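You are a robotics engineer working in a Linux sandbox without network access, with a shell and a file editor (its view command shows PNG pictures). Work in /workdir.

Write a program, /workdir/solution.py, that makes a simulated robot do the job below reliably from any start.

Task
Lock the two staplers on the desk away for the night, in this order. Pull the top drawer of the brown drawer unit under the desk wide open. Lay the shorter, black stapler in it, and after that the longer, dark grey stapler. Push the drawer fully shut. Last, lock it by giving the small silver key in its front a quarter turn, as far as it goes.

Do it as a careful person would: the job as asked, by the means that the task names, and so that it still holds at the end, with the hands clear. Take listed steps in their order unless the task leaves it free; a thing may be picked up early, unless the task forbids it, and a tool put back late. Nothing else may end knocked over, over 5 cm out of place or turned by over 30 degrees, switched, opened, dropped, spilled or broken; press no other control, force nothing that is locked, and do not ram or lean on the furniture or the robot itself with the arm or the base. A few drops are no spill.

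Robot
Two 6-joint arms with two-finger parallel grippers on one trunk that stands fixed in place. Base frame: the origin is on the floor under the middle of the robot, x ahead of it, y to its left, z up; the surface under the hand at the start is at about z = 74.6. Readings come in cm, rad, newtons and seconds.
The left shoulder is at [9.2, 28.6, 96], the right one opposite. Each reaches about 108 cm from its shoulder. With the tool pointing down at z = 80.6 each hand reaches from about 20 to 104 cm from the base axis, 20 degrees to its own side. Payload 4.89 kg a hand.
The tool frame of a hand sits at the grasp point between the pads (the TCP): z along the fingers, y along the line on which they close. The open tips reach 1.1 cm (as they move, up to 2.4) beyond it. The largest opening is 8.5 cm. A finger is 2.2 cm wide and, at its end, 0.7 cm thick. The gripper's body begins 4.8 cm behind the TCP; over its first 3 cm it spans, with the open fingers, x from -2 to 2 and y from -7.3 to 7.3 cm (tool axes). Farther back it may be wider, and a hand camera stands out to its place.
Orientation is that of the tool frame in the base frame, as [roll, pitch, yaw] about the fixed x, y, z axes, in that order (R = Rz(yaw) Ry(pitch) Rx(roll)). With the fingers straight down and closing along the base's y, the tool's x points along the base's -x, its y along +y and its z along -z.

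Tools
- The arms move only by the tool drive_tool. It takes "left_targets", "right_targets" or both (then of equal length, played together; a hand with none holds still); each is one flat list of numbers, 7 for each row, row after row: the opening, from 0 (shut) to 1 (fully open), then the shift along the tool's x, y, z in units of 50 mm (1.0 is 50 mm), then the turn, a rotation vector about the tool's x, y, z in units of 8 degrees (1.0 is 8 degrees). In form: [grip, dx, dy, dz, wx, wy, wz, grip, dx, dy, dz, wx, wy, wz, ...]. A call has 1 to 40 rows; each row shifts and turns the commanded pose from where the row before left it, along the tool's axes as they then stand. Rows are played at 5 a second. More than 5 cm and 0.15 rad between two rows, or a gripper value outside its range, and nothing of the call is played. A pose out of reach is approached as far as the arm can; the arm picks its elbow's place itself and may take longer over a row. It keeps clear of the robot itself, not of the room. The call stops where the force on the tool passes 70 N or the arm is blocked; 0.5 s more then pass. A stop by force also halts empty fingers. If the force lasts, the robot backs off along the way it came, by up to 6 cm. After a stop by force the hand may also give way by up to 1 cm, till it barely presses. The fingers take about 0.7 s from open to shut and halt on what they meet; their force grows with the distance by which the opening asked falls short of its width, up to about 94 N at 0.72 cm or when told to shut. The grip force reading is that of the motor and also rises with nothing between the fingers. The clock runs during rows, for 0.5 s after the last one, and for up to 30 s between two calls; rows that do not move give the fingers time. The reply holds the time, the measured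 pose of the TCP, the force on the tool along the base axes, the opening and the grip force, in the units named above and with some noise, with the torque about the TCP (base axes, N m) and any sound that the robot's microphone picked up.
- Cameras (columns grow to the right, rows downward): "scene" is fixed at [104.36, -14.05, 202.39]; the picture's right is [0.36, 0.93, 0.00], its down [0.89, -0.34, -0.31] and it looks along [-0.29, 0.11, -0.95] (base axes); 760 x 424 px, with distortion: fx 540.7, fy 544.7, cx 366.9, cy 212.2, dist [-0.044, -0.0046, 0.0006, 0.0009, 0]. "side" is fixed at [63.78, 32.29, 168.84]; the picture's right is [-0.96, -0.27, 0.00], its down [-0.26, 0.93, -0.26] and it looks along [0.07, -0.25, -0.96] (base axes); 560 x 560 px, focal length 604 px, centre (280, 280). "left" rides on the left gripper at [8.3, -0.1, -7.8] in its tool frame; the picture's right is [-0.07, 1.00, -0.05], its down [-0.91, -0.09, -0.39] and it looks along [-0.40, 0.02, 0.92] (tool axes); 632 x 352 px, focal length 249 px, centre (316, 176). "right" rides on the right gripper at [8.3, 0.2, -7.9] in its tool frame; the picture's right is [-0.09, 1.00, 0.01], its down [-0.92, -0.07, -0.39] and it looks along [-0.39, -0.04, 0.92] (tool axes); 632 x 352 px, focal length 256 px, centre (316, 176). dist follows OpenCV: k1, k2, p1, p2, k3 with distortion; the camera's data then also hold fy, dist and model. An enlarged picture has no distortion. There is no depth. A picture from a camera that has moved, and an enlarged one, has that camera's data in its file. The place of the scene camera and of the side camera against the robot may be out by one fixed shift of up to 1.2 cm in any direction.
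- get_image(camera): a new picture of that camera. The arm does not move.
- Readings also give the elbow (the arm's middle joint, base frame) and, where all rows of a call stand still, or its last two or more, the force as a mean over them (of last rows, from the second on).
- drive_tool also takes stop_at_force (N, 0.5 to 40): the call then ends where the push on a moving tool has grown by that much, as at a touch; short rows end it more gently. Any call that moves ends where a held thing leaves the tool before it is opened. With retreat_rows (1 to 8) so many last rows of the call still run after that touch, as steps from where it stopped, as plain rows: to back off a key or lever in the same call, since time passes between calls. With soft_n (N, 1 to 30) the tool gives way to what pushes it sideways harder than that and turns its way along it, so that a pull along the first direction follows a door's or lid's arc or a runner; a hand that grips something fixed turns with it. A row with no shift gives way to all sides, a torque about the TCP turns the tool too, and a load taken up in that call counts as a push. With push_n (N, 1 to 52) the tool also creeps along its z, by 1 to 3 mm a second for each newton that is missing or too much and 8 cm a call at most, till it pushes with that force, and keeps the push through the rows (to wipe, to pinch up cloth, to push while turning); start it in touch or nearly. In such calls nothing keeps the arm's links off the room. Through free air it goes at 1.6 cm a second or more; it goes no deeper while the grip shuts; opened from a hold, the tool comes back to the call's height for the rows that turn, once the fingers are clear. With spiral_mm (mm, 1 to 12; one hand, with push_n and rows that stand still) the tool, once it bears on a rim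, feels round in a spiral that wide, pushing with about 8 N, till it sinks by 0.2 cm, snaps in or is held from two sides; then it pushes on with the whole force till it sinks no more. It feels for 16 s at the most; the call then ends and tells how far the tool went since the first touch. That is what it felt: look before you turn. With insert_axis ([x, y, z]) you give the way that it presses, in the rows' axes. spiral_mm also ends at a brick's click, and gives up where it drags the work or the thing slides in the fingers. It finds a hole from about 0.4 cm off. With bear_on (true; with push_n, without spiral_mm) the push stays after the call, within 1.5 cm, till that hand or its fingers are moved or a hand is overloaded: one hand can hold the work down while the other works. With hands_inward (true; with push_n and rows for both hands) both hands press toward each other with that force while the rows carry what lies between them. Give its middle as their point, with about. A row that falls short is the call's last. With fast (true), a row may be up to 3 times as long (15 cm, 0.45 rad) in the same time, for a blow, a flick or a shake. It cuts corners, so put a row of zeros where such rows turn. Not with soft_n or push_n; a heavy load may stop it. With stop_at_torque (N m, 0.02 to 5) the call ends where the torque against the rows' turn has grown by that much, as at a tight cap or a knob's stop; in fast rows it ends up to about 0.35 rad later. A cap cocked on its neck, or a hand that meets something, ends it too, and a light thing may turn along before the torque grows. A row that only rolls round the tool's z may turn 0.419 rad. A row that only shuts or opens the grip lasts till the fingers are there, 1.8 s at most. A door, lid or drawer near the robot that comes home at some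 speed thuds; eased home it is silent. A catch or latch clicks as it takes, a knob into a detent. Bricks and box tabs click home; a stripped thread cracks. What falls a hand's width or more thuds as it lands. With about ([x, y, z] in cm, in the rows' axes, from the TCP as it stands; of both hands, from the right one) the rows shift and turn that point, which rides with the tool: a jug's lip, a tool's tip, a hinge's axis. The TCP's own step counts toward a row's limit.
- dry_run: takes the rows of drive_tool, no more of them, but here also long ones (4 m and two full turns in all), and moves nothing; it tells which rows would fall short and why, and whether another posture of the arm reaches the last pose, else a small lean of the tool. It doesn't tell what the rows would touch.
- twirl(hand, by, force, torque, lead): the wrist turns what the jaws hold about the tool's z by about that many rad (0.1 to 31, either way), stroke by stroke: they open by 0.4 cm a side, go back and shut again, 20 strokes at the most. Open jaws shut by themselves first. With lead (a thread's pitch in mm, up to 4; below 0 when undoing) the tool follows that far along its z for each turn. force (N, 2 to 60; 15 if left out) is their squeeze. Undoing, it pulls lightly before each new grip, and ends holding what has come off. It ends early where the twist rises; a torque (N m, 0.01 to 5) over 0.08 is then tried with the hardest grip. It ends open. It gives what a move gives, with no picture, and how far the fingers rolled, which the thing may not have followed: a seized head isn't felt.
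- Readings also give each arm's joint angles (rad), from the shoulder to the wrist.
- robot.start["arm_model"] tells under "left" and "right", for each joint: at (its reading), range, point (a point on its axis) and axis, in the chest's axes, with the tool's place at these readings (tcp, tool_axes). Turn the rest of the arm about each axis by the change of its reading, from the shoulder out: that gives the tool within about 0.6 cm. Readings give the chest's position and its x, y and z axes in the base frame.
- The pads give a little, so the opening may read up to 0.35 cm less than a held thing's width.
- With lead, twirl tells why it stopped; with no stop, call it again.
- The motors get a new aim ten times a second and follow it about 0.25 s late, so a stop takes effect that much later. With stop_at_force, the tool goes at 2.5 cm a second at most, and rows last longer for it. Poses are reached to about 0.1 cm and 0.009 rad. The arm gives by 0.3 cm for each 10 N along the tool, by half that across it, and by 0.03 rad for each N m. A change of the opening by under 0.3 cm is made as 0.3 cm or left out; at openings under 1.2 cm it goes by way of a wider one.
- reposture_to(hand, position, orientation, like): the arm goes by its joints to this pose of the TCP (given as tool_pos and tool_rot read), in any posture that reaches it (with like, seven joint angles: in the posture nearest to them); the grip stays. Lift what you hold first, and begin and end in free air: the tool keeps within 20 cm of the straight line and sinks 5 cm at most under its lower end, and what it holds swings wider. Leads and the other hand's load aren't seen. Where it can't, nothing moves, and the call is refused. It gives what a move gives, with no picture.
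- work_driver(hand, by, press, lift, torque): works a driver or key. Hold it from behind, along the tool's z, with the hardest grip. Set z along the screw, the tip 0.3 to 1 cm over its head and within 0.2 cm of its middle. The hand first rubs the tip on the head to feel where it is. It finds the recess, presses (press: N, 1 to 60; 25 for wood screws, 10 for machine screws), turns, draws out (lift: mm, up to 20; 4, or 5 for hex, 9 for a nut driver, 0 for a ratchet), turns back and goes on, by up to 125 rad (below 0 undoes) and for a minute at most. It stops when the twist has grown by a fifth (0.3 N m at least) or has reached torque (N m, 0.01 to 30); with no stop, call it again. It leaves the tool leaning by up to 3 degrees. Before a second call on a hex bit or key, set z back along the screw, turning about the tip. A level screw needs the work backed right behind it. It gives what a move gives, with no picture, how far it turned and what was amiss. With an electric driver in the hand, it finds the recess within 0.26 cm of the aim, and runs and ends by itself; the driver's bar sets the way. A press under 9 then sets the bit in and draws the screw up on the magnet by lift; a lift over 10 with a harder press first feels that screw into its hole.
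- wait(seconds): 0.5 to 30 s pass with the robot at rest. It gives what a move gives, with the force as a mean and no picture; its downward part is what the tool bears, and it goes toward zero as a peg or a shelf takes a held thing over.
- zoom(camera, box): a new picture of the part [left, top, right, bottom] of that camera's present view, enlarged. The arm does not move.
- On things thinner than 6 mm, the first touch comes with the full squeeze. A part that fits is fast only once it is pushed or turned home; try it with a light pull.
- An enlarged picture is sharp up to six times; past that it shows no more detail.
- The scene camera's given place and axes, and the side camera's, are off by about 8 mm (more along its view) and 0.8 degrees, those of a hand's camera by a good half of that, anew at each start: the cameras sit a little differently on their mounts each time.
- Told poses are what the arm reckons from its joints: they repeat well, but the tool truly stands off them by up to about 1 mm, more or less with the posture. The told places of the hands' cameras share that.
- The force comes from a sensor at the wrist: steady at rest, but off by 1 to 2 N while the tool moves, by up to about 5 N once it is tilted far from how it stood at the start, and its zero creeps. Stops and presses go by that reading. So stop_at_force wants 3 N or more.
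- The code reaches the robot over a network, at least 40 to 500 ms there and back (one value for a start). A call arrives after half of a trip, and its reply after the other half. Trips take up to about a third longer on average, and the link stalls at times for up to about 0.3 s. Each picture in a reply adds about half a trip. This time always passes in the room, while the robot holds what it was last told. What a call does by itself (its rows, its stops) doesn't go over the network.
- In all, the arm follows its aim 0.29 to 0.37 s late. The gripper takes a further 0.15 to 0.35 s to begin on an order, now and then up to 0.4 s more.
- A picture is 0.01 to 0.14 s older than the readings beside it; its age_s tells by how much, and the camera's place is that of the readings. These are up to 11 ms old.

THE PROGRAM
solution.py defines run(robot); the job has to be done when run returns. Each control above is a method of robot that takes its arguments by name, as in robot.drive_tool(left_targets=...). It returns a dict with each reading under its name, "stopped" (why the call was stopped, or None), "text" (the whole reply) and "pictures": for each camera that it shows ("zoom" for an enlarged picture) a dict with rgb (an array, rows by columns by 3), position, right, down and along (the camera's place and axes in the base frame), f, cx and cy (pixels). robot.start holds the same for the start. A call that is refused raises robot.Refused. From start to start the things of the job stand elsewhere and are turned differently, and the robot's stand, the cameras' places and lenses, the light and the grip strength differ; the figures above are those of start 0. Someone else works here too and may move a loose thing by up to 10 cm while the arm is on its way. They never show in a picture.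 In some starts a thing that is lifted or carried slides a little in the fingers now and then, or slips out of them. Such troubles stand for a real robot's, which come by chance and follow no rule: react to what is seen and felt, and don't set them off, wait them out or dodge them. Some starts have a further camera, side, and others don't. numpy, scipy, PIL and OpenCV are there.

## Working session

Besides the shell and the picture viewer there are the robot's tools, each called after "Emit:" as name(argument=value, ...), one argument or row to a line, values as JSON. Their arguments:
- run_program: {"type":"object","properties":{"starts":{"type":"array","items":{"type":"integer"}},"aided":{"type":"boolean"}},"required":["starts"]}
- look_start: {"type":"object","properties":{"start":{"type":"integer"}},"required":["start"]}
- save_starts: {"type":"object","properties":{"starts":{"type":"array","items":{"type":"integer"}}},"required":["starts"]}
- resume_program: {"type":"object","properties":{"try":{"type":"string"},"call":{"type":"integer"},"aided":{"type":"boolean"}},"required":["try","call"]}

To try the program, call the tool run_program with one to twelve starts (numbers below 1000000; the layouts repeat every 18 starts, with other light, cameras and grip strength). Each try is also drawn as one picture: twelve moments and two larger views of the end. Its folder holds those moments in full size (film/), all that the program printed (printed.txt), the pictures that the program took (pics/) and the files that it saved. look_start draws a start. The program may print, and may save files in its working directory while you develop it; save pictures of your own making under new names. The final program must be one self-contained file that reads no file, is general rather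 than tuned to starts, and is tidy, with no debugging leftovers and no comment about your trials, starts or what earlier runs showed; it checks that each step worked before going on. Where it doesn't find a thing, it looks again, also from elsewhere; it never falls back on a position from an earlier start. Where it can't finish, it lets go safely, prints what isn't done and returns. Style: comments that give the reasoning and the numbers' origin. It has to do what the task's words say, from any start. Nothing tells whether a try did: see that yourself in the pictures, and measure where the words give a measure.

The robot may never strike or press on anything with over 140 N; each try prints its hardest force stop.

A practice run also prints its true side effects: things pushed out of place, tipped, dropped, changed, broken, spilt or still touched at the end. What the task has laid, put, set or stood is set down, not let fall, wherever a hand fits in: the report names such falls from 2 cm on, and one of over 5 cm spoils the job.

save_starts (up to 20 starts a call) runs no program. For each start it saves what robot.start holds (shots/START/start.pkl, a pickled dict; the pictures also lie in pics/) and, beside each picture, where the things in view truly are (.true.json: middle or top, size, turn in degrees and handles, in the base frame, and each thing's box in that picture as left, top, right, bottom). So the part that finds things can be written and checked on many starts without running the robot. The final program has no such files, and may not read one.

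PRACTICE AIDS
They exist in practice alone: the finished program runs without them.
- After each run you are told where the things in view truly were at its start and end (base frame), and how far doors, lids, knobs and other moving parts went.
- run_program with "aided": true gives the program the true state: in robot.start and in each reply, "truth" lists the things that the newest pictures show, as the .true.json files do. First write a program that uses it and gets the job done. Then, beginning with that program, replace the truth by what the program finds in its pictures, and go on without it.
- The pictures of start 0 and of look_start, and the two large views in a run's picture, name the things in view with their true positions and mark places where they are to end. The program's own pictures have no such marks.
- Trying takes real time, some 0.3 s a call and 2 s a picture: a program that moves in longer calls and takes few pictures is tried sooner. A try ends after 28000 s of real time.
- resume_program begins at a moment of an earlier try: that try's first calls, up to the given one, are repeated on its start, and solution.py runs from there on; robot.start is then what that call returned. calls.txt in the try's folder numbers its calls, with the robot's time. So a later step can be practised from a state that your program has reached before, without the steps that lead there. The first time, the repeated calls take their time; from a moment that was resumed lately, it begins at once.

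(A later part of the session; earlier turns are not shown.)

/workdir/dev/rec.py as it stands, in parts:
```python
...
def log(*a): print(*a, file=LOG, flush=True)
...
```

Emit:
run_program(
  starts=[65,78,79,90,91,92,94,98,99,100,104,107],
)

```text
start 65: the program ran to its end; ended at 406 s after 175 calls; force stops 0; side effects: none; picture: runs/011_start65/film.png
truly, at the start (base frame, cm): top drawer middle [105.4, 6.8, 48.9], slid to 0.0 (shut 0.0, open 35.0); black stapler middle [84.1, -44.7, 75.9], turned 163.0 degrees; grey stapler middle [49.2, -48.2, 75.9], turned -24.0 degrees; drawer key middle [82.6, 8.0, 57.2], turned to 0.0 degrees (shut 0.0, open 90.0); grey stapler lever middle [49.6, -47.5, 78.7], turned to -0.0 degrees (shut 0.0, open 10.0); grey stapler tray middle [49.7, -47.2, 77.0], slid to 0.02 (shut 0.0, open 8.2)
truly, at the end (base frame, cm): top drawer middle [105.4, 6.8, 48.9], slid to 0.0 (shut 0.0, open 35.0); black stapler middle [108.4, 9.9, 47.9], turned 44.0 degrees; drawer key middle [82.6, 8.0, 57.1], turned to 90.0 degrees (shut 0.0, open 90.0); letter scale tare button middle [22.4, -94.8, 76.2], slid to -0.0 (shut 0.0, open 0.2); binder clip middle [16.0, -100.5, 75.1], turned -116.0 degrees; letter scale middle [32.3, -97.1, 75.2], turned -136.0 degrees; pen middle [8.9, -107.5, 74.8], turned -128.0 degrees; delivery note middle [46.3, -82.7, 74.3], its own corners [[43.1, -70.3, 74.3], [33.5, -81.5, 74.3], [49.4, -95.2, 74.3], [59.1, -83.9, 74.3]], 100% lying open; marker pen middle [10.3, -111.7, 75.2], turned -140.0 degrees; crumpled paper ball middle [30.4, -113.0, 76.2], turned -136.0 degrees; lock bar middle [83.3, 4.3, 36.6], slid to 0.47 (shut 0.0, open 0.6); eraser middle [43.5, -109.9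, 74.9], turned -121.0 degrees
truly, parts that move: top drawer slides from 0 (shut) to 350 (open) mm: 0 at the start, 0 to 350 on the way, 0 at the end; drawer key turns from 0 (shut) to 90 (open) degrees: 0 at the start, 0 to 90 on the way, 90 at the end; grey stapler lever turns from 0 (shut) to 10 (open) degrees: -0 at the start, -0 to -0 on the way, -0 at the end; grey stapler tray slides from 0 (shut) to 82 (open) mm: 0.2 at the start, 0 to 0.2 on the way, -0 at the end; middle drawer slides from 0 (shut) to 350 (open) mm: 0 at the start, 0 to 0 on the way, 0 at the end; black stapler lever turns from 0 (shut) to 12 (open) degrees: -0 at the start, -0 to 2.7 on the way, -0 at the end; black stapler tray slides from 0 (shut) to 82 (open) mm: 0.2 at the start, 0 to 0.2 on the way, 0 at the end; black stapler release button slides from 0 (shut) to 3 (open) mm: -0 at the start, -0 to -0 on the way, -0 at the end
The black stapler has slipped out of the fingers: looking for it.
The black stapler has slid in the fingers: putting it down to grip it afresh.
The black stapler has slipped out of the fingers: looking for it.
The grey stapler has slipped out of the fingers: looking for it.
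The grey stapler has slipped out of the fingers: looking for it.
Done: both staplers lie in the top drawer, which is shut and locked.

start 78: the program ran to its end; ended at 257 s after 107 calls; force stops 0; side effects: none; picture: runs/011_start78/film.png
truly, at the start (base frame, cm): top drawer middle [118.1, 6.9, 49.1], slid to 0.0 (shut 0.0, open 35.0); black stapler middle [90.5, -13.1, 76.0], turned -89.0 degrees; grey stapler middle [59.1, -34.9, 76.0], turned 121.0 degrees; drawer key middle [95.3, 8.5, 57.3], turned to 0.0 degrees (shut 0.0, open 90.0); grey stapler release button middle [65.1, -31.3, 75.9], slid to -0.0 (shut 0.0, open 0.3); grey stapler lever middle [58.4, -35.3, 78.8], turned to -0.0 degrees (shut 0.0, open 10.0); black stapler release button middle [84.5, -13.2, 75.9], slid to -0.0 (shut 0.0, open 0.3); black stapler lever middle [91.0, -13.1, 78.6], turned to -0.0 degrees (shut 0.0, open 12.0); black stapler magazine middle [90.2, -13.1, 77.6], turned to 0.0 degrees (shut 0.0, open 8.0); black stapler tray middle [91.7, -13.1, 77.1], slid to 0.02 (shut 0.0, open 8.2)
truly, at the end (base frame, cm): top drawer middle [118.1, 6.9, 49.1], slid to 0.0 (shut 0.0, open 35.0); black stapler middle [122.9, 8.4, 48.0], turned -136.0 degrees; grey stapler middle [115.6, 1.4, 48.0], turned 44.0 degrees; drawer key middle [95.3, 8.5, 57.3], turned to 90.0 degrees (shut 0.0, open 90.0); letter scale tare button middle [33.6, -93.4, 76.3], slid to -0.0 (shut 0.0, open 0.2); binder clip middle [27.1, -99.0, 75.2], turned -116.0 degrees; letter scale middle [43.5, -95.8, 75.3], turned -136.0 degrees; pen middle [19.9, -105.9, 74.9], turned -128.0 degrees; marker pen middle [21.2, -110.2, 75.3], turned -140.0 degrees; delivery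 note middle [57.6, -81.7, 74.4], its own corners [[54.6, -69.2, 74.4], [44.8, -80.3, 74.4], [60.6, -94.2, 74.4], [70.4, -83.1, 74.4]], 100% lying open; lock bar middle [95.9, 4.8, 36.7], slid to 0.47 (shut 0.0, open 0.6)
truly, parts that move: top drawer slides from 0 (shut) to 350 (open) mm: 0 at the start, 0 to 350 on the way, 0 at the end; drawer key turns from 0 (shut) to 90 (open) degrees: 0 at the start, 0 to 90 on the way, 90 at the end; grey stapler release button slides from 0 (shut) to 3 (open) mm: -0 at the start, -0 to -0 on the way, -0 at the end; grey stapler lever turns from 0 (shut) to 10 (open) degrees: -0 at the start, -0 to 0.2 on the way, -0 at the end; black stapler release button slides from 0 (shut) to 3 (open) mm: -0 at the start, -0 to -0 on the way, -0 at the end; black stapler lever turns from 0 (shut) to 12 (open) degrees: -0 at the start, -0 to -0 on the way, -0 at the end; black stapler magazine turns from 0 (shut) to 8 (open) degrees: 0 at the start, 0 to 0 on the way, 0 at the end; black stapler tray slides from 0 (shut) to 82 (open) mm: 0.2 at the start, 0.2 to 0.2 on the way, 0.2 at the end
Done: both staplers lie in the top drawer, which is shut and locked.

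start 79: the program ran to its end; ended at 275 s after 116 calls; force stops 0; side effects: none; picture: runs/011_start79/film.png
truly, at the start (base frame, cm): top drawer middle [113.0, -3.2, 48.7], slid to 0.0 (shut 0.0, open 35.0); black stapler middle [77.4, -34.2, 75.6], turned -144.0 degrees; grey stapler middle [54.4, -41.1, 75.6], turned -149.0 degrees; drawer key middle [90.4, 0.4, 57.0], turned to 0.0 degrees (shut 0.0, open 90.0); grey stapler release button middle [50.9, -35.0, 75.6], slid to -0.0 (shut 0.0, open 0.3); grey stapler lever middle [54.8, -41.7, 78.4], turned to -0.0 degrees (shut 0.0, open 10.0); black stapler release button middle [73.9, -29.4, 75.6], slid to -0.0 (shut 0.0, open 0.3); black stapler lever middle [77.6, -34.6, 78.2], turned to -0.0 degrees (shut 0.0, open 12.0)
truly, at the end (base frame, cm): top drawer middle [113.0, -3.2, 48.7], slid to 0.0 (shut 0.0, open 35.0); black stapler middle [118.3, -2.8, 47.6], turned 38.0 degrees; grey stapler middle [109.8, -7.9, 47.6], turned -142.0 degrees; drawer key middle [90.3, 0.3, 56.9], turned to 90.0 degrees (shut 0.0, open 90.0); letter scale tare button middle [20.1, -95.8, 75.9], slid to -0.0 (shut 0.0, open 0.2); binder clip middle [13.2, -100.8, 74.8], turned -121.0 degrees; letter scale middle [29.8, -99.1, 74.9], turned -141.0 degrees; pen middle [5.4, -107.1, 74.6], turned -133.0 degrees; delivery note middle [45.1, -86.2, 74.1], its own corners [[43.2, -73.5, 74.1], [32.5, -83.7, 74.1], [47.0, -98.9, 74.1], [57.7, -88.7, 74.1]], 100% lying open; marker pen middle [6.4, -111.5, 74.9], turned -145.0 degrees; crumpled paper ball middle [26.3, -114.8, 76.0], turned -141.0 degrees; grey stapler release button middle [105.4, -2.4, 47.6], slid to -0.0 (shut 0.0, open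 0.3); lock bar middle [90.7, -3.4, 36.3], slid to 0.47 (shut 0.0, open 0.6)
truly, parts that move: top drawer slides from 0 (shut) to 350 (open) mm: 0 at the start, 0 to 350 on the way, 0 at the end; drawer key turns from 0 (shut) to 90 (open) degrees: 0 at the start, 0 to 90 on the way, 90 at the end; grey stapler release button slides from 0 (shut) to 3 (open) mm: -0 at the start, -0 to -0 on the way, -0 at the end; grey stapler lever turns from 0 (shut) to 10 (open) degrees: -0 at the start, -0 to 0.1 on the way, -0 at the end; black stapler release button slides from 0 (shut) to 3 (open) mm: -0 at the start, -0 to -0 on the way, -0 at the end; black stapler lever turns from 0 (shut) to 12 (open) degrees: -0 at the start, -0 to -0 on the way, -0 at the end; middle drawer slides from 0 (shut) to 350 (open) mm: 0 at the start, 0 to 0 on the way, 0 at the end; black stapler tray slides from 0 (shut) to 82 (open) mm: 0.2 at the start, 0.2 to 0.2 on the way, 0.2 at the end
Done: both staplers lie in the top drawer, which is shut and locked.

start 90: the program ran to its end; ended at 233 s after 109 calls; force stops 0; side effects: none; picture: runs/011_start90/film.png
truly, at the start (base frame, cm): top drawer middle [109.7, 14.9, 49.3], slid to 0.0 (shut 0.0, open 35.0); black stapler middle [83.4, -17.4, 76.2], turned -139.0 degrees; grey stapler middle [55.5, -34.3, 76.2], turned 0.0 degrees; drawer key middle [86.9, 14.5, 57.5], turned to 0.0 degrees (shut 0.0, open 90.0); grey stapler lever middle [55.5, -33.5, 79.0], turned to -0.0 degrees (shut 0.0, open 10.0); grey stapler tray middle [55.5, -33.1, 77.3], slid to 0.02 (shut 0.0, open 8.2); black stapler release button middle [79.4, -12.9, 76.2], slid to -0.0 (shut 0.0, open 0.3); black stapler lever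 middle [83.7, -17.8, 78.8], turned to -0.0 degrees (shut 0.0, open 12.0)
truly, at the end (base frame, cm): top drawer middle [109.7, 14.9, 49.3], slid to 0.0 (shut 0.0, open 35.0); black stapler middle [112.8, 20.5, 48.2], turned 118.0 degrees; grey stapler middle [105.5, 11.3, 48.2], turned 49.0 degrees; drawer key middle [86.9, 14.5, 57.5], turned to 90.0 degrees (shut 0.0, open 90.0); letter scale tare button middle [34.1, -92.3, 76.5], slid to -0.0 (shut 0.0, open 0.2); binder clip middle [28.2, -98.5, 76.3], turned 167.0 degrees; letter scale middle [44.2, -93.8, 75.5], turned -131.0 degrees; pen middle [21.6, -105.9, 75.1], turned -123.0 degrees; marker pen middle [23.3, -110.0, 75.5], turned -135.0 degrees; delivery note middle [57.1, -78.5, 74.6], its own corners [[53.0, -66.3, 74.6], [44.3, -78.2, 74.6], [61.1, -90.7, 74.6], [69.9, -78.8, 74.6]], 100% lying open; grey stapler lever middle [104.9, 11.9, 51.0], turned to -0.0 degrees (shut 0.0, open 10.0); crumpled paper ball middle [43.5, -109.9, 76.6], turned -131.0 degrees
truly, parts that move: top drawer slides from 0 (shut) to 350 (open) mm: 0 at the start, 0 to 350 on the way, 0 at the end; drawer key turns from 0 (shut) to 90 (open) degrees: 0 at the start, 0 to 90 on the way, 90 at the end; grey stapler lever turns from 0 (shut) to 10 (open) degrees: -0 at the start, -0 to 3.2 on the way, -0 at the end; grey stapler tray slides from 0 (shut) to 82 (open) mm: 0.2 at the start, 0.2 to 0.2 on the way, 0.2 at the end; black stapler release button slides from 0 (shut) to 3 (open) mm: -0 at the start, -0 to -0 on the way, -0 at the end; black stapler lever turns from 0 (shut) to 12 (open) degrees: -0 at the start, -0 to -0 on the way, -0 at the end; middle drawer slides from 0 (shut) to 350 (open) mm: 0 at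 the start, 0 to 0 on the way, 0 at the end; lock bar slides from 0 (shut) to 6 (open) mm: -0 at the start, -0 to -0 on the way, -0 at the end
The black stapler has slipped out of the fingers: looking for it.
Done: both staplers lie in the top drawer, which is shut and locked.

start 91: the program ran to its end; ended at 264 s after 124 calls; force stops 0; side effects: none; picture: runs/011_start91/film.png
truly, at the start (base frame, cm): top drawer middle [108.6, 7.6, 50.4], slid to 0.0 (shut 0.0, open 35.0); black stapler middle [56.8, -36.0, 77.3], turned -4.0 degrees; grey stapler middle [60.6, -50.0, 77.3], turned -48.0 degrees; drawer key middle [85.8, 9.1, 58.6], turned to 0.0 degrees (shut 0.0, open 90.0); black stapler lever middle [56.8, -35.5, 79.9], turned to -0.0 degrees (shut 0.0, open 12.0); black stapler tray middle [56.9, -34.9, 78.4], slid to 0.02 (shut 0.0, open 8.2); grey stapler lever middle [61.1, -49.5, 80.1], turned to -0.0 degrees (shut 0.0, open 10.0); grey stapler tray middle [61.4, -49.2, 78.4], slid to 0.02 (shut 0.0, open 8.2); grey stapler magazine middle [60.3, -50.2, 78.9], turned to 0.0 degrees (shut 0.0, open 6.0)
truly, at the end (base frame, cm): top drawer middle [108.6, 7.6, 50.4], slid to 0.0 (shut 0.0, open 35.0); black stapler middle [111.2, 11.1, 49.3], turned 44.0 degrees; grey stapler middle [104.1, 4.1, 49.3], turned 44.0 degrees; drawer key middle [85.7, 9.1, 58.6], turned to 90.0 degrees (shut 0.0, open 90.0); letter scale tare button middle [24.3, -92.9, 77.6], slid to -0.0 (shut 0.0, open 0.2); binder clip middle [17.8, -98.6, 77.3], turned 161.0 degrees; letter scale middle [34.2, -95.3, 76.6], turned -136.0 degrees; pen middle [10.7, -105.4, 76.2], turned -128.0 degrees; delivery note middle [48.3, -81.1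, 75.7], its own corners [[45.3, -68.6, 75.7], [35.5, -79.8, 75.7], [51.3, -93.6, 75.8], [61.1, -82.5, 75.7]], 100% lying open; marker pen middle [12.0, -109.7, 76.6], turned -140.0 degrees; crumpled paper ball middle [32.1, -111.3, 77.7], turned -136.0 degrees; grey stapler lever middle [103.6, 4.7, 52.1], turned to -0.0 degrees (shut 0.0, open 10.0); grey stapler tray middle [103.3, 4.9, 50.4], slid to 0.01 (shut 0.0, open 8.2); eraser middle [45.3, -108.3, 76.3], turned 59.0 degrees
truly, parts that move: top drawer slides from 0 (shut) to 350 (open) mm: 0 at the start, 0 to 350 on the way, 0 at the end; drawer key turns from 0 (shut) to 90 (open) degrees: 0 at the start, 0 to 90 on the way, 90 at the end; black stapler lever turns from 0 (shut) to 12 (open) degrees: -0 at the start, -0 to -0 on the way, -0 at the end; black stapler tray slides from 0 (shut) to 82 (open) mm: 0.2 at the start, 0.2 to 0.2 on the way, 0.2 at the end; grey stapler lever turns from 0 (shut) to 10 (open) degrees: -0 at the start, -0 to 1.8 on the way, -0 at the end; grey stapler tray slides from 0 (shut) to 82 (open) mm: 0.2 at the start, 0.1 to 0.2 on the way, 0.1 at the end; grey stapler magazine turns from 0 (shut) to 6 (open) degrees: 0 at the start, 0 to 1.8 on the way, 0 at the end; letter scale tare button slides from 0 (shut) to 2 (open) mm: -0 at the start, -0 to -0 on the way, -0 at the end
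The grey stapler has slipped out of the fingers: looking for it.
Done: both staplers lie in the top drawer, which is shut and locked.

start 92: the program ran to its end; ended at 205 s after 104 calls; force stops 0; side effects: none; picture: runs/011_start92/film.png
truly, at the start (base frame, cm): top drawer middle [106.6, 20.0, 50.3], slid to 0.0 (shut 0.0, open 35.0); black stapler middle [76.1, -5.6, 77.2], turned 33.0 degrees; grey stapler middle [53.0, -28.1, 77.2], turned 29.0 degrees; drawer key middle [83.7, 19.6, 58.5], turned to 0.0 degrees (shut 0.0, open 90.0); black stapler lever middle [75.8, -5.3, 79.8], turned to -0.0 degrees (shut 0.0, open 12.0); black stapler tray middle [75.4, -4.7, 78.3], slid to 0.02 (shut 0.0, open 8.2); black stapler magazine middle [76.2, -5.9, 78.8], turned to 0.0 degrees (shut 0.0, open 8.0); grey stapler lever middle [52.6, -27.4, 80.0], turned to -0.0 degrees (shut 0.0, open 10.0); grey stapler tray middle [52.4, -27.1, 78.3], slid to 0.02 (shut 0.0, open 8.2); grey stapler magazine middle [53.1, -28.4, 78.8], turned to 0.0 degrees (shut 0.0, open 6.0)
truly, at the end (base frame, cm): top drawer middle [106.6, 20.0, 50.3], slid to 0.0 (shut 0.0, open 35.0); black stapler middle [108.9, 23.7, 49.2], turned 49.0 degrees; grey stapler middle [104.2, 16.2, 49.6], turned -109.0 degrees; drawer key middle [83.7, 19.5, 58.5], turned to 90.0 degrees (shut 0.0, open 90.0); letter scale tare button middle [31.0, -87.2, 77.5], slid to -0.0 (shut 0.0, open 0.2); binder clip middle [25.0, -93.4, 76.4], turned -111.0 degrees; letter scale middle [41.1, -88.8, 76.5], turned -131.0 degrees; pen middle [18.4, -100.8, 76.1], turned -123.0 degrees; delivery note middle [53.9, -73.5, 75.6], its own corners [[49.9, -61.3, 75.6],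 [41.1, -73.2, 75.6], [58.0, -85.7, 75.7], [66.8, -73.8, 75.6]], 100% lying open; marker pen middle [20.1, -105.0, 76.5], turned -135.0 degrees; crumpled paper ball middle [40.3, -104.8, 77.6], turned -131.0 degrees; eraser middle [53.1, -100.8, 76.2], turned -116.0 degrees
truly, parts that move: top drawer slides from 0 (shut) to 350 (open) mm: 0 at the start, 0 to 350 on the way, 0 at the end; drawer key turns from 0 (shut) to 90 (open) degrees: 0 at the start, 0 to 90 on the way, 90 at the end; black stapler lever turns from 0 (shut) to 12 (open) degrees: -0 at the start, -0 to -0 on the way, -0 at the end; black stapler tray slides from 0 (shut) to 82 (open) mm: 0.2 at the start, 0.2 to 0.2 on the way, 0.2 at the end; black stapler magazine turns from 0 (shut) to 8 (open) degrees: 0 at the start, 0 to 0 on the way, 0 at the end; grey stapler lever turns from 0 (shut) to 10 (open) degrees: -0 at the start, -0 to -0 on the way, -0 at the end; grey stapler tray slides from 0 (shut) to 82 (open) mm: 0.2 at the start, 0 to 0.2 on the way, -0 at the end; grey stapler magazine turns from 0 (shut) to 6 (open) degrees: 0 at the start, 0 to 0 on the way, 0 at the end
The grey stapler has slipped out of the fingers: looking for it.
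Done: both staplers lie in the top drawer, which is shut and locked.

start 94: the program ran to its end; ended at 272 s after 119 calls; force stops 0; side effects: none; picture: runs/011_start94/film.png
truly, at the start (base frame, cm): top drawer middle [76.1, 81.9, 50.4], slid to 0.0 (shut 0.0, open 35.0); black stapler middle [78.5, 33.9, 77.3], turned 81.0 degrees; grey stapler middle [67.3, 21.2, 77.3], turned -151.0 degrees; drawer key middle [57.9, 68.1, 58.6], turned to 0.0 degrees (shut 0.0, open 90.0); grey stapler lever middle [67.7, 20.6, 80.1], turned to -0.0 degrees (shut 0.0, open 10.0); grey stapler release button middle [63.9, 27.3, 77.3], slid to -0.0 (shut 0.0, open 0.3)
truly, at the end (base frame, cm): top drawer middle [76.1, 81.9, 50.4], slid to 0.0 (shut 0.0, open 35.0); black stapler middle [76.2, 85.7, 49.4], turned -134.0 degrees; grey stapler middle [75.1, 76.6, 49.3], turned -95.0 degrees; drawer key middle [57.9, 68.1, 58.6], turned to 90.0 degrees (shut 0.0, open 90.0); grey stapler release button middle [68.1, 77.2, 49.3], slid to -0.0 (shut 0.0, open 0.3); grey stapler lever middle [75.9, 76.5, 52.1], turned to -0.0 degrees (shut 0.0, open 10.0); lock bar middle [60.9, 65.7, 38.0], slid to 0.47 (shut 0.0, open 0.6); letter scale tare button middle [78.4, -49.2, 77.6], slid to -0.0 (shut 0.0, open 0.2); binder clip middle [77.2, -57.7, 76.6], turned -75.0 degrees; black stapler tray middle [75.0, 86.8, 49.4], slid to 0.02 (shut 0.0, open 8.2); black stapler lever middle [75.8, 88.3, 49.3], turned to -0.0 degrees (shut 0.0, open 12.0); black stapler magazine middle [76.5, 87.2, 49.3], turned to 0.0 degrees (shut 0.0, open 8.0)
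truly, parts that move: top drawer slides from 0 (shut) to 350 (open) mm: 0 at the start, 0 to 350 on the way, 0 at the end; drawer key turns from 0 (shut) to 90 (open) degrees: 0 at the start, 0 to 90 on the way, 90 at the end; grey stapler lever turns from 0 (shut) to 10 (open) degrees: -0 at the start, -0 to -0 on the way, -0 at the end; grey stapler release button slides from 0 (shut) to 3 (open) mm: -0 at the start, -0 to -0 on the way, -0 at the end; letter scale tare button slides from 0 (shut) to 2 (open) mm: -0 at the start, -0 to -0 on the way, -0 at the end; middle drawer slides from 0 (shut) to 350 (open) mm: 0 at the start, 0 to 0 on the way, 0 at the end; black stapler lever turns from 0 (shut) to 12 (open) degrees: -0 at the start, -0 to -0 on the way, -0 at the end; black stapler magazine turns from 0 (shut) to 8 (open) degrees: 0 at the start, 0 to 0 on the way, 0 at the end
The black stapler has slipped out of the fingers: looking for it.
Done: both staplers lie in the top drawer, which is shut and locked.

start 98: the program ran to its end; ended at 269 s after 134 calls; force stops 0; side effects: none; picture: runs/011_start98/film.png
truly, at the start (base frame, cm): top drawer middle [108.9, 21.9, 49.2], slid to 0.0 (shut 0.0, open 35.0); black stapler middle [77.3, -14.6, 76.2], turned 38.0 degrees; grey stapler middle [61.4, -27.6, 76.2], turned 13.0 degrees; drawer key middle [86.1, 21.3, 57.5], turned to 0.0 degrees (shut 0.0, open 90.0); black stapler lever middle [77.0, -14.3, 78.7], turned to -0.0 degrees (shut 0.0, open 12.0); grey stapler lever middle [61.2, -26.8, 78.9], turned to -0.0 degrees (shut 0.0, open 10.0); black stapler tray middle [76.6, -13.7, 77.2], slid to 0.02 (shut 0.0, open 8.2); grey stapler tray middle [61.1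, -26.5, 77.2], slid to 0.02 (shut 0.0, open 8.2)
truly, at the end (base frame, cm): top drawer middle [108.9, 21.9, 49.2], slid to 0.0 (shut 0.0, open 35.0); black stapler middle [108.5, 20.9, 48.2], turned -84.0 degrees; grey stapler middle [111.5, 25.5, 48.2], turned 48.0 degrees; drawer key middle [86.0, 21.3, 57.4], turned to 90.0 degrees (shut 0.0, open 90.0); letter scale tare button middle [33.9, -85.8, 76.5], slid to -0.0 (shut 0.0, open 0.2); binder clip middle [28.1, -91.8, 76.2], turned -29.0 degrees; letter scale middle [44.0, -87.3, 75.5], turned -131.0 degrees; pen middle [21.5, -99.5, 75.1], turned -123.0 degrees; delivery note middle [56.8, -71.9, 74.6], its own corners [[52.7, -59.7, 74.6], [44.0, -71.7, 74.6], [60.9, -84.1, 74.6], [69.7, -72.1, 74.6]], 100% lying open; marker pen middle [23.2, -103.6, 75.5], turned -135.0 degrees; crumpled paper ball middle [43.4, -103.4, 76.5], turned -131.0 degrees
truly, parts that move: top drawer slides from 0 (shut) to 350 (open) mm: 0 at the start, 0 to 350 on the way, 0 at the end; drawer key turns from 0 (shut) to 90 (open) degrees: 0 at the start, 0 to 90 on the way, 90 at the end; black stapler lever turns from 0 (shut) to 12 (open) degrees: -0 at the start, -0 to -0 on the way, -0 at the end; grey stapler lever turns from 0 (shut) to 10 (open) degrees: -0 at the start, -0 to 1.4 on the way, -0 at the end; black stapler tray slides from 0 (shut) to 82 (open) mm: 0.2 at the start, 0 to 0.2 on the way, 0 at the end; grey stapler tray slides from 0 (shut) to 82 (open) mm: 0.2 at the start, 0 to 0.2 on the way, 0 at the end; middle drawer slides from 0 (shut) to 350 (open) mm: 0 at the start, 0 to 0 on the way, 0 at the end; grey stapler magazine turns from 0 (shut) to 6 (open) degrees: 0 at the start, 0 to 0 on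 the way, 0 at the end
The black stapler has slipped out of the fingers: looking for it.
The grey stapler has slipped out of the fingers: looking for it.
The grey stapler has slipped out of the fingers: looking for it.
Done: both staplers lie in the top drawer, which is shut and locked.

start 99: the program ran to its end; ended at 215 s after 97 calls; force stops 0; side effects: none; picture: runs/011_start99/film.png
truly, at the start (base frame, cm): top drawer middle [76.3, 80.5, 49.9], slid to 0.0 (shut 0.0, open 35.0); black stapler middle [73.1, 50.2, 76.8], turned -9.0 degrees; grey stapler middle [63.4, 13.2, 76.8], turned -142.0 degrees; drawer key middle [58.7, 65.9, 58.1], turned to 0.0 degrees (shut 0.0, open 90.0); grey stapler lever middle [63.9, 12.6, 79.6], turned to -0.0 degrees (shut 0.0, open 10.0); grey stapler release button middle [59.1, 18.7, 76.8], slid to -0.0 (shut 0.0, open 0.3); black stapler lever middle [73.2, 50.6, 79.4], turned to -0.0 degrees (shut 0.0, open 12.0); black stapler magazine middle [73.0, 49.9, 78.4], turned to 0.0 degrees (shut 0.0, open 8.0); black stapler tray middle [73.3, 51.3, 77.9], slid to 0.02 (shut 0.0, open 8.2); black stapler release button middle [72.1, 44.3, 76.8], slid to -0.0 (shut 0.0, open 0.3)
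truly, at the end (base frame, cm): top drawer middle [76.3, 80.5, 49.9], slid to 0.0 (shut 0.0, open 35.0); black stapler middle [75.8, 84.8, 48.8], turned 88.0 degrees; grey stapler middle [75.3, 75.0, 48.8], turned -93.0 degrees; drawer key middle [58.7, 65.8, 58.1], turned to 90.0 degrees (shut 0.0, open 90.0); lock bar middle [61.7, 63.6, 37.5], slid to 0.47 (shut 0.0, open 0.6); grey stapler lever middle [76.1, 75.0, 51.6], turned to -0.0 degrees (shut 0.0, open 10.0); black stapler tray middle [74.7, 84.9, 49.9], slid to 0.02 (shut 0.0, open 8.2); black stapler lever middle [75.4, 84.8, 51.4], turned to -0.0 degrees (shut 0.0, open 12.0); black stapler magazine middle [76.1, 84.8, 50.4], turned to 0.0 degrees (shut 0.0, open 8.0); middle drawer middle [76.3, 80.5, 34.9], slid to 0.0 (shut 0.0, open 35.0)
truly, parts that move: top drawer slides from 0 (shut) to 350 (open) mm: 0 at the start, 0 to 350 on the way, 0 at the end; drawer key turns from 0 (shut) to 90 (open) degrees: 0 at the start, 0 to 90 on the way, 90 at the end; grey stapler lever turns from 0 (shut) to 10 (open) degrees: -0 at the start, -0 to -0 on the way, -0 at the end; grey stapler release button slides from 0 (shut) to 3 (open) mm: -0 at the start, -0 to -0 on the way, -0 at the end; black stapler lever turns from 0 (shut) to 12 (open) degrees: -0 at the start, -0 to -0 on the way, -0 at the end; black stapler magazine turns from 0 (shut) to 8 (open) degrees: 0 at the start, 0 to 0 on the way, 0 at the end; black stapler tray slides from 0 (shut) to 82 (open) mm: 0.2 at the start, 0.2 to 0.2 on the way, 0.2 at the end; black stapler release button slides from 0 (shut) to 3 (open) mm: -0 at the start, -0 to -0 on the way, -0 at the end
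Done: both staplers lie in the top drawer, which is shut and locked.

start 100: the program ran to its end; ended at 242 s after 104 calls; force stops 0; side effects: none; picture: runs/011_start100/film.png
truly, at the start (base frame, cm): top drawer middle [102.8, 20.9, 49.0], slid to 0.0 (shut 0.0, open 35.0); black stapler middle [50.4, -35.7, 75.9], turned -136.0 degrees; grey stapler middle [63.2, -29.3, 75.9], turned 105.0 degrees; drawer key middle [80.0, 19.4, 57.2], turned to 0.0 degrees (shut 0.0, open 90.0); grey stapler lever middle [62.4, -29.5, 78.7], turned to -0.0 degrees (shut 0.0, open 10.0); grey stapler magazine middle [63.5, -29.2, 77.5], turned to 0.0 degrees (shut 0.0, open 6.0); grey stapler release button middle [69.9, -27.4, 75.8], slid to -0.0 (shut 0.0, open 0.3); grey stapler tray middle [62.1, -29.6, 77.0], slid to 0.02 (shut 0.0, open 8.2); black stapler release button middle [46.2, -31.4, 75.8], slid to -0.0 (shut 0.0, open 0.3); black stapler lever middle [50.7, -36.0, 78.5], turned to -0.0 degrees (shut 0.0, open 12.0)
truly, at the end (base frame, cm): top drawer middle [102.8, 20.9, 49.0], slid to 0.0 (shut 0.0, open 35.0); black stapler middle [105.2, 24.6, 47.9], turned -128.0 degrees; grey stapler middle [99.4, 16.4, 47.9], turned 51.0 degrees; drawer key middle [80.0, 19.3, 57.1], turned to 90.0 degrees (shut 0.0, open 90.0); letter scale tare button middle [32.6, -89.9, 76.2], slid to -0.0 (shut 0.0, open 0.2); binder clip middle [26.9, -96.3, 75.1], turned -109.0 degrees; letter scale middle [42.7, -91.0, 75.2], turned -129.0 degrees; pen middle [20.7, -104.1, 74.8], turned -121.0 degrees; delivery note middle [54.8, -75.0, 74.3], its own corners [[50.2, -63.1, 74.3], [42.0, -75.4, 74.3], [59.5, -87.0, 74.3], [67.6, -74.7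, 74.3]], 100% lying open; marker pen middle [22.6, -108.2, 75.2], turned -133.0 degrees; crumpled paper ball middle [42.7, -107.0, 76.2], turned -129.0 degrees; lock bar middle [81.2, 15.8, 36.6], slid to 0.47 (shut 0.0, open 0.6); grey stapler lever middle [98.8, 16.9, 50.7], turned to -0.0 degrees (shut 0.0, open 10.0)
truly, parts that move: top drawer slides from 0 (shut) to 350 (open) mm: 0 at the start, 0 to 350 on the way, 0 at the end; drawer key turns from 0 (shut) to 90 (open) degrees: 0 at the start, 0 to 90 on the way, 90 at the end; grey stapler lever turns from 0 (shut) to 10 (open) degrees: -0 at the start, -0 to -0 on the way, -0 at the end; grey stapler magazine turns from 0 (shut) to 6 (open) degrees: 0 at the start, 0 to 0 on the way, 0 at the end; grey stapler release button slides from 0 (shut) to 3 (open) mm: -0 at the start, -0 to -0 on the way, -0 at the end; grey stapler tray slides from 0 (shut) to 82 (open) mm: 0.2 at the start, 0 to 0.2 on the way, 0 at the end; black stapler release button slides from 0 (shut) to 3 (open) mm: -0 at the start, -0 to -0 on the way, -0 at the end; black stapler lever turns from 0 (shut) to 12 (open) degrees: -0 at the start, -0 to -0 on the way, -0 at the end
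The grey stapler has slipped out of the fingers: looking for it.
Done: both staplers lie in the top drawer, which is shut and locked.

start 104: the program ran to its end; ended at 279 s after 112 calls; force stops 0; side effects: none; picture: runs/011_start104/film.png
truly, at the start (base frame, cm): top drawer middle [103.5, 19.1, 49.3], slid to 0.0 (shut 0.0, open 35.0); black stapler middle [87.8, -9.7, 76.2], turned -150.0 degrees; grey stapler middle [63.0, -33.9, 76.2], turned 134.0 degrees; drawer key middle [80.7, 17.9, 57.5], turned to 0.0 degrees (shut 0.0, open 90.0); grey stapler lever middle [62.4, -34.5, 79.0], turned to -0.0 degrees (shut 0.0, open 10.0); black stapler release button middle [84.8, -4.5, 76.1], slid to -0.0 (shut 0.0, open 0.3); black stapler lever middle [88.0, -10.1, 78.8], turned to -0.0 degrees (shut 0.0, open 12.0); black stapler magazine middle [87.7, -9.4, 77.8], turned to 0.0 degrees (shut 0.0, open 8.0)
truly, at the end (base frame, cm): top drawer middle [103.5, 19.2, 49.3], slid to 0.01 (shut 0.0, open 35.0); black stapler middle [105.7, 22.9, 48.2], turned -130.0 degrees; grey stapler middle [99.9, 14.9, 48.2], turned 50.0 degrees; drawer key middle [80.7, 17.9, 57.5], turned to 90.0 degrees (shut 0.0, open 90.0); letter scale tare button middle [31.8, -90.7, 76.5], slid to -0.0 (shut 0.0, open 0.2); binder clip middle [26.1, -97.0, 75.5], turned -109.0 degrees; letter scale middle [42.0, -91.9, 75.5], turned -129.0 degrees; pen middle [19.8, -104.8, 75.1], turned -121.0 degrees; delivery note middle [54.3, -76.2, 74.6], its own corners [[49.8, -64.1, 74.6], [41.4, -76.3, 74.6], [58.7, -88.2, 74.6], [67.1, -76.0, 74.6]], 100% lying open; marker pen middle [21.6, -108.9, 75.5], turned -133.0 degrees; crumpled paper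 ball middle [41.8, -108.0, 76.5], turned -129.0 degrees; lock bar middle [81.8, 14.3, 36.9], slid to 0.47 (shut 0.0, open 0.6); grey stapler lever middle [99.3, 15.4, 51.0], turned to -0.0 degrees (shut 0.0, open 10.0); black stapler release button middle [101.0, 26.8, 48.1], slid to -0.0 (shut 0.0, open 0.3)
truly, parts that move: top drawer slides from 0 (shut) to 350 (open) mm: 0 at the start, 0 to 349.9 on the way, 0.1 at the end; drawer key turns from 0 (shut) to 90 (open) degrees: 0 at the start, 0 to 90 on the way, 90 at the end; grey stapler lever turns from 0 (shut) to 10 (open) degrees: -0 at the start, -0 to -0 on the way, -0 at the end; black stapler release button slides from 0 (shut) to 3 (open) mm: -0 at the start, -0 to -0 on the way, -0 at the end; black stapler lever turns from 0 (shut) to 12 (open) degrees: -0 at the start, -0 to -0 on the way, -0 at the end; black stapler magazine turns from 0 (shut) to 8 (open) degrees: 0 at the start, 0 to 0 on the way, 0 at the end; middle drawer slides from 0 (shut) to 350 (open) mm: 0 at the start, 0 to 0 on the way, 0 at the end; grey stapler release button slides from 0 (shut) to 3 (open) mm: -0 at the start, -0 to -0 on the way, -0 at the end
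Done: both staplers lie in the top drawer, which is shut and locked.

start 107: the program ran to its end; ended at 279 s after 132 calls; force stops 0; side effects: none; picture: runs/011_start107/film.png
truly, at the start (base frame, cm): top drawer middle [113.7, 25.2, 50.2], slid to 0.0 (shut 0.0, open 35.0); black stapler middle [68.7, -33.1, 77.2], turned -35.0 degrees; grey stapler middle [62.4, -46.4, 77.2], turned 141.0 degrees; drawer key middle [90.9, 23.5, 58.5], turned to 0.0 degrees (shut 0.0, open 90.0); black stapler lever middle [69.0, -32.8, 79.7], turned to -0.0 degrees (shut 0.0, open 12.0); black stapler tray middle [69.4, -32.2, 78.2], slid to 0.02 (shut 0.0, open 8.2); black stapler magazine middle [68.5, -33.4, 78.7], turned to 0.0 degrees (shut 0.0, open 8.0); grey stapler lever middle [62.0, -47.0, 79.9], turned to -0.0 degrees (shut 0.0, open 10.0); grey stapler magazine middle [62.7, -46.1, 78.7], turned to 0.0 degrees (shut 0.0, open 6.0); grey stapler tray middle [61.7, -47.3, 78.2], slid to 0.02 (shut 0.0, open 8.2)
truly, at the end (base frame, cm): top drawer middle [113.7, 25.2, 50.2], slid to 0.0 (shut 0.0, open 35.0); black stapler middle [116.1, 29.0, 49.2], turned 52.0 degrees; grey stapler middle [109.1, 21.7, 49.2], turned -128.0 degrees; drawer key middle [90.9, 23.5, 58.4], turned to 90.0 degrees (shut 0.0, open 90.0); letter scale tare button middle [44.5, -86.2, 77.5], slid to -0.0 (shut 0.0, open 0.2); binder clip middle [38.9, -92.7, 76.4], turned -108.0 degrees; letter scale middle [54.7, -87.2, 76.5], turned -128.0 degrees; pen middle [32.8, -100.5, 76.0], turned -120.0 degrees; marker pen middle [34.7, -104.6, 76.5], turned -132.0 degrees; delivery note middle [66.6, -71.1, 75.6], its own corners [[61.9, -59.2, 75.6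], [53.8, -71.6, 75.6], [71.4, -83.1, 75.6], [79.5, -70.7, 75.6]], 100% lying open; lock bar middle [92.1, 19.9, 37.8], slid to 0.47 (shut 0.0, open 0.6); grey stapler magazine middle [108.8, 21.9, 50.7], turned to 0.0 degrees (shut 0.0, open 6.0); grey stapler lever middle [109.7, 21.2, 51.9], turned to -0.0 degrees (shut 0.0, open 10.0)
truly, parts that move: top drawer slides from 0 (shut) to 350 (open) mm: 0 at the start, 0 to 350 on the way, 0 at the end; drawer key turns from 0 (shut) to 90 (open) degrees: 0 at the start, 0 to 90 on the way, 90 at the end; black stapler lever turns from 0 (shut) to 12 (open) degrees: -0 at the start, -0 to -0 on the way, -0 at the end; black stapler tray slides from 0 (shut) to 82 (open) mm: 0.2 at the start, 0.2 to 0.2 on the way, 0.2 at the end; black stapler magazine turns from 0 (shut) to 8 (open) degrees: 0 at the start, 0 to 0 on the way, 0 at the end; grey stapler lever turns from 0 (shut) to 10 (open) degrees: -0 at the start, -0 to 0.1 on the way, -0 at the end; grey stapler magazine turns from 0 (shut) to 6 (open) degrees: 0 at the start, 0 to 0.1 on the way, 0 at the end; grey stapler tray slides from 0 (shut) to 82 (open) mm: 0.2 at the start, 0.2 to 0.2 on the way, 0.2 at the end
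Trying to lay in the black stapler: neither hand can take the black stapler where it is.
Done: both staplers lie in the top drawer, which is shut and locked.
```

```bash
cd /workdir; cat > dev/lg.sh <<'E'
grep -E "aim|take|carry|seen|find" /workdir/runs/$1/log.txt | grep -v "   pic" | sed -e 's/stow\.//; s/  */ /g; s/ F \[.*\] w/ w/' | cut -c1-${2:-125}
E
sh dev/lg.sh 011_start107 | head -32; echo; sh dev/lg.sh 011_start98 | tail -52
```

```text
 seen black 0.89 [-22.64 88.18] 91; grey 0.89 [-25.76 90.3 ] -89;
39.2 aim.plan.park.overhead.go.travel r 1 p [-15.08 124.98 45.26] w 8.51 
43.4 aim.plan.park.overhead.go.travel l 17 p [ 25.68 -12.58 45.81] w 2.96 
45.2 aim.plan.park.overhead.go.travel l 5 p [21.01 -0.02 45.27] w 2.96 
 seen black 0.88 [-22.91 75.25] -85; grey 0.89 [-26.3 91. ] -89;
52.4 aim.go.travel r 18 p [-22.74 75.21 35.03] w 8.51 
 seen black 0.87 [-22.86 75.18] -85; grey 0.75 [-26.3 91. ] -89 old;
 seen black 0.92 [-21.3 74.29] -86; grey 0.75 [-26.3 91. ] -89 old;
57.0 take.move r 13 p [-21.2 74.32 29.08] w 8.51 
60.3 take.move r 12 p [-21.36 74.27 23.08] w 8.51 
62.2 take.grip r 1 p [-21.36 74.27 23.1 ] w 3.15 
63.5 carry r 3 p [-21.33 74.33 31.09] w 3.15 
64.8 carry r 3 p [-20.82 69.72 26.56] w 3.15 
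68.2 carry r 13 p [-19.02 50. 26.05] w 3.15 
72.2 carry.set_down.move r 21 p [-19.02 50.04 23.09] w 3.15 stopped in row 18 (right hand): the force on the tool changed by 
73.6 carry.set_down.grip r 1 p [-19.02 50.04 23.08] w 5.72 
75.1 carry.set_down.reach.move r 4 p [-18.98 50.03 31.31] w 5.72 
81.7 aim.plan.park.overhead.go.travel r 29 p [-15.03 125. 45.33] w 5.72 
83.7 aim.grip l 1 p [21. -0.01 45.31] w 8.47 
88.9 aim.go.travel l 18 p [-16.97 49.93 34.89] w 8.47 
 seen black 0.86 [-19.87 49.56] -2; grey 0.89 [-26.29 89.61] -89;
 seen black 0.93 [-17.72 50.02] 1; grey 0.75 [-26.29 89.61] -89 old;
94.6 take.move l 13 p [-15.7 50.26 29.08] w 8.47 
98.2 take.move l 13 p [-17.79 49.92 23.31] w 8.47 
100.2 take.grip l 1 p [-17.78 49.94 23.32] w 3.15 
101.4 carry l 2 p [-17.73 50.02 26.35] w 3.15 
103.9 carry l 9 p [-16.9 33.36 26.27] w 3.15 
107.2 carry l 13 p [-10.73 9.03 26.39] w 3.15 
111.2 carry l 16 p [14.83 -5.06 26.28] w 3.15 
114.5 carry.set_down.move l 13 p [14.88 -5.02 1.35] w 3.15 
121.9 carry.set_down.move l 37 p [14.97 -5.08 -4.67] w 3.15 stopped in row 34 (left hand): the force on the tool changed by a
123.2 carry.set_down.grip l 1 p [14.97 -5.08 -4.67] w 5.64 

 seen black 0.92 [-20.55 47.76] -11; grey 0.88 [-17.18 67.3 ] -37;
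67.1 take.move l 15 p [-19.57 47.6 29.1 ] w 8.51 
70.9 take.move l 12 p [-20.64 47.81 23.38] w 8.51 
73.3 take.grip l 1 p [-20.62 47.8 23.4 ] w 3.15 
74.5 carry l 1 p [-20.53 47.83 26.23] w 3.15 
77.2 carry l 9 p [-18.87 32.11 26.26] w 3.15 
80.8 carry l 13 p [-10.81 8.96 26.2 ] w 3.15 
84.9 carry l 16 p [14.92 -5.13 26.14] w 3.15 
86.7 carry.set_down.move l 13 p [14.93 -5.14 17.01] w 2.13 stopped in row 5 (left hand): the held thing left the tool; the co
88.4 carry.set_down.grip l 1 p [14.93 -5.14 16.97] w 5.74 
90.5 carry.set_down.reach.move l 6 p [14.96 -5.11 31.26] w 5.74 
 seen grey 0.93 [-18.71 68.52] -37;
94.5 carry.look_in_drawer.grip l 1 p [14.95 -5.13 31.26] w 8.51 
96.8 carry.look_in_drawer.park.overhead.go.travel l 7 p [21. 0.01 45.35] w 8.51 
103.3 aim.go.travel l 23 p [-18.11 67.78 35.38] w 8.51 
 seen grey 0.92 [-17.15 67.75] -35;
107.7 take.move l 14 p [-16.22 67.12 29.3 ] w 8.51 
111.7 take.move l 13 p [-17.03 67.75 23.25] w 8.51 
114.1 take.grip l 1 p [-17.02 67.75 23.26] w 3.91 
115.5 carry l 2 p [-17.17 67.73 26.22] w 3.91 
118.2 carry l 9 p [-18.55 59.59 26.26] w 3.91 
121.6 carry l 13 p [-15.56 33.92 26.37] w 3.0 stopped in row 13 (left hand): the held thing left the tool; the commanded pose
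123.3 carry.set_down.grip l 1 p [-15.54 33.87 26.34] w 6.42 
124.7 carry.set_down.reach.move l 2 p [-15.59 33.88 31.33] w 6.42 
 seen grey 0.91 [-15.66 34.15] -9;
128.6 aim.grip l 1 p [-15.59 33.9 31.3 ] w 8.51 
130.0 aim.go.travel l 2 p [-14.59 33.98 35.19] w 8.51 
 seen grey 0.94 [-15.71 33.93] -6;
134.1 take.move l 13 p [-14.61 33.87 29.15] w 8.51 
137.9 take.move l 12 p [-15.72 33.96 23.29] w 8.51 
140.3 take.grip l 1 p [-15.71 33.95 23.29] w 3.95 
141.5 carry l 1 p [-15.71 33.96 26.16] w 3.95 
142.8 carry l 2 p [-17.87 30.71 26.28] w 3.95 
145.9 carry l 13 p [-14.78 16.95 26.37] w 3.0 stopped in row 9 (left hand): the held thing left the tool; the commanded pose 
147.6 carry.set_down.grip l 1 p [-14.77 16.96 26.33] w 6.35 
149.0 carry.set_down.reach.move l 2 p [-14.75 16.96 31.3 ] w 6.35 
 seen grey 0.91 [-15.54 17.27] -8;
152.7 aim.grip l 1 p [-14.76 16.97 31.29] w 8.51 
154.1 aim.go.travel l 2 p [-14.52 17.07 35.2 ] w 8.51 
 seen grey 0.94 [-15.53 17.22] -9;
158.3 take.move l 13 p [-14.52 17.13 29.14] w 8.51 
162.1 take.move l 12 p [-15.61 17.13 23.2 ] w 8.51 
164.6 take.grip l 1 p [-15.62 17.13 23.25] w 3.91 
165.9 carry l 2 p [-15.5 17.24 26.22] w 3.91 
167.8 carry l 5 p [-10.69 9.01 26.31] w 3.91 
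172.0 carry l 16 p [15.03 -4.96 26.23] w 3.91 
175.5 carry.set_down.move l 13 p [14.99 -4.95 1.32] w 3.91 
182.2 carry.set_down.move l 37 p [14.95 -4.99 -3.85] w 3.91 stopped in row 29 (left hand): the force on the tool changed by a
183.6 carry.set_down.move l 11 p [14.91 -5.07 -3.86] w 3.91 stopped in row 4 (left hand): the force on the tool changed by as
185.2 carry.set_down.move l 11 p [14.92 -5.03 -3.86] w 3.91 stopped in row 4 (left hand): the force on the tool changed by as
186.9 carry.set_down.grip l 1 p [14.88 -4.95 -3.86] w 6.38 
190.9 carry.set_down.reach.move l 15 p [15.15 -4.95 31.28] w 6.38 
```

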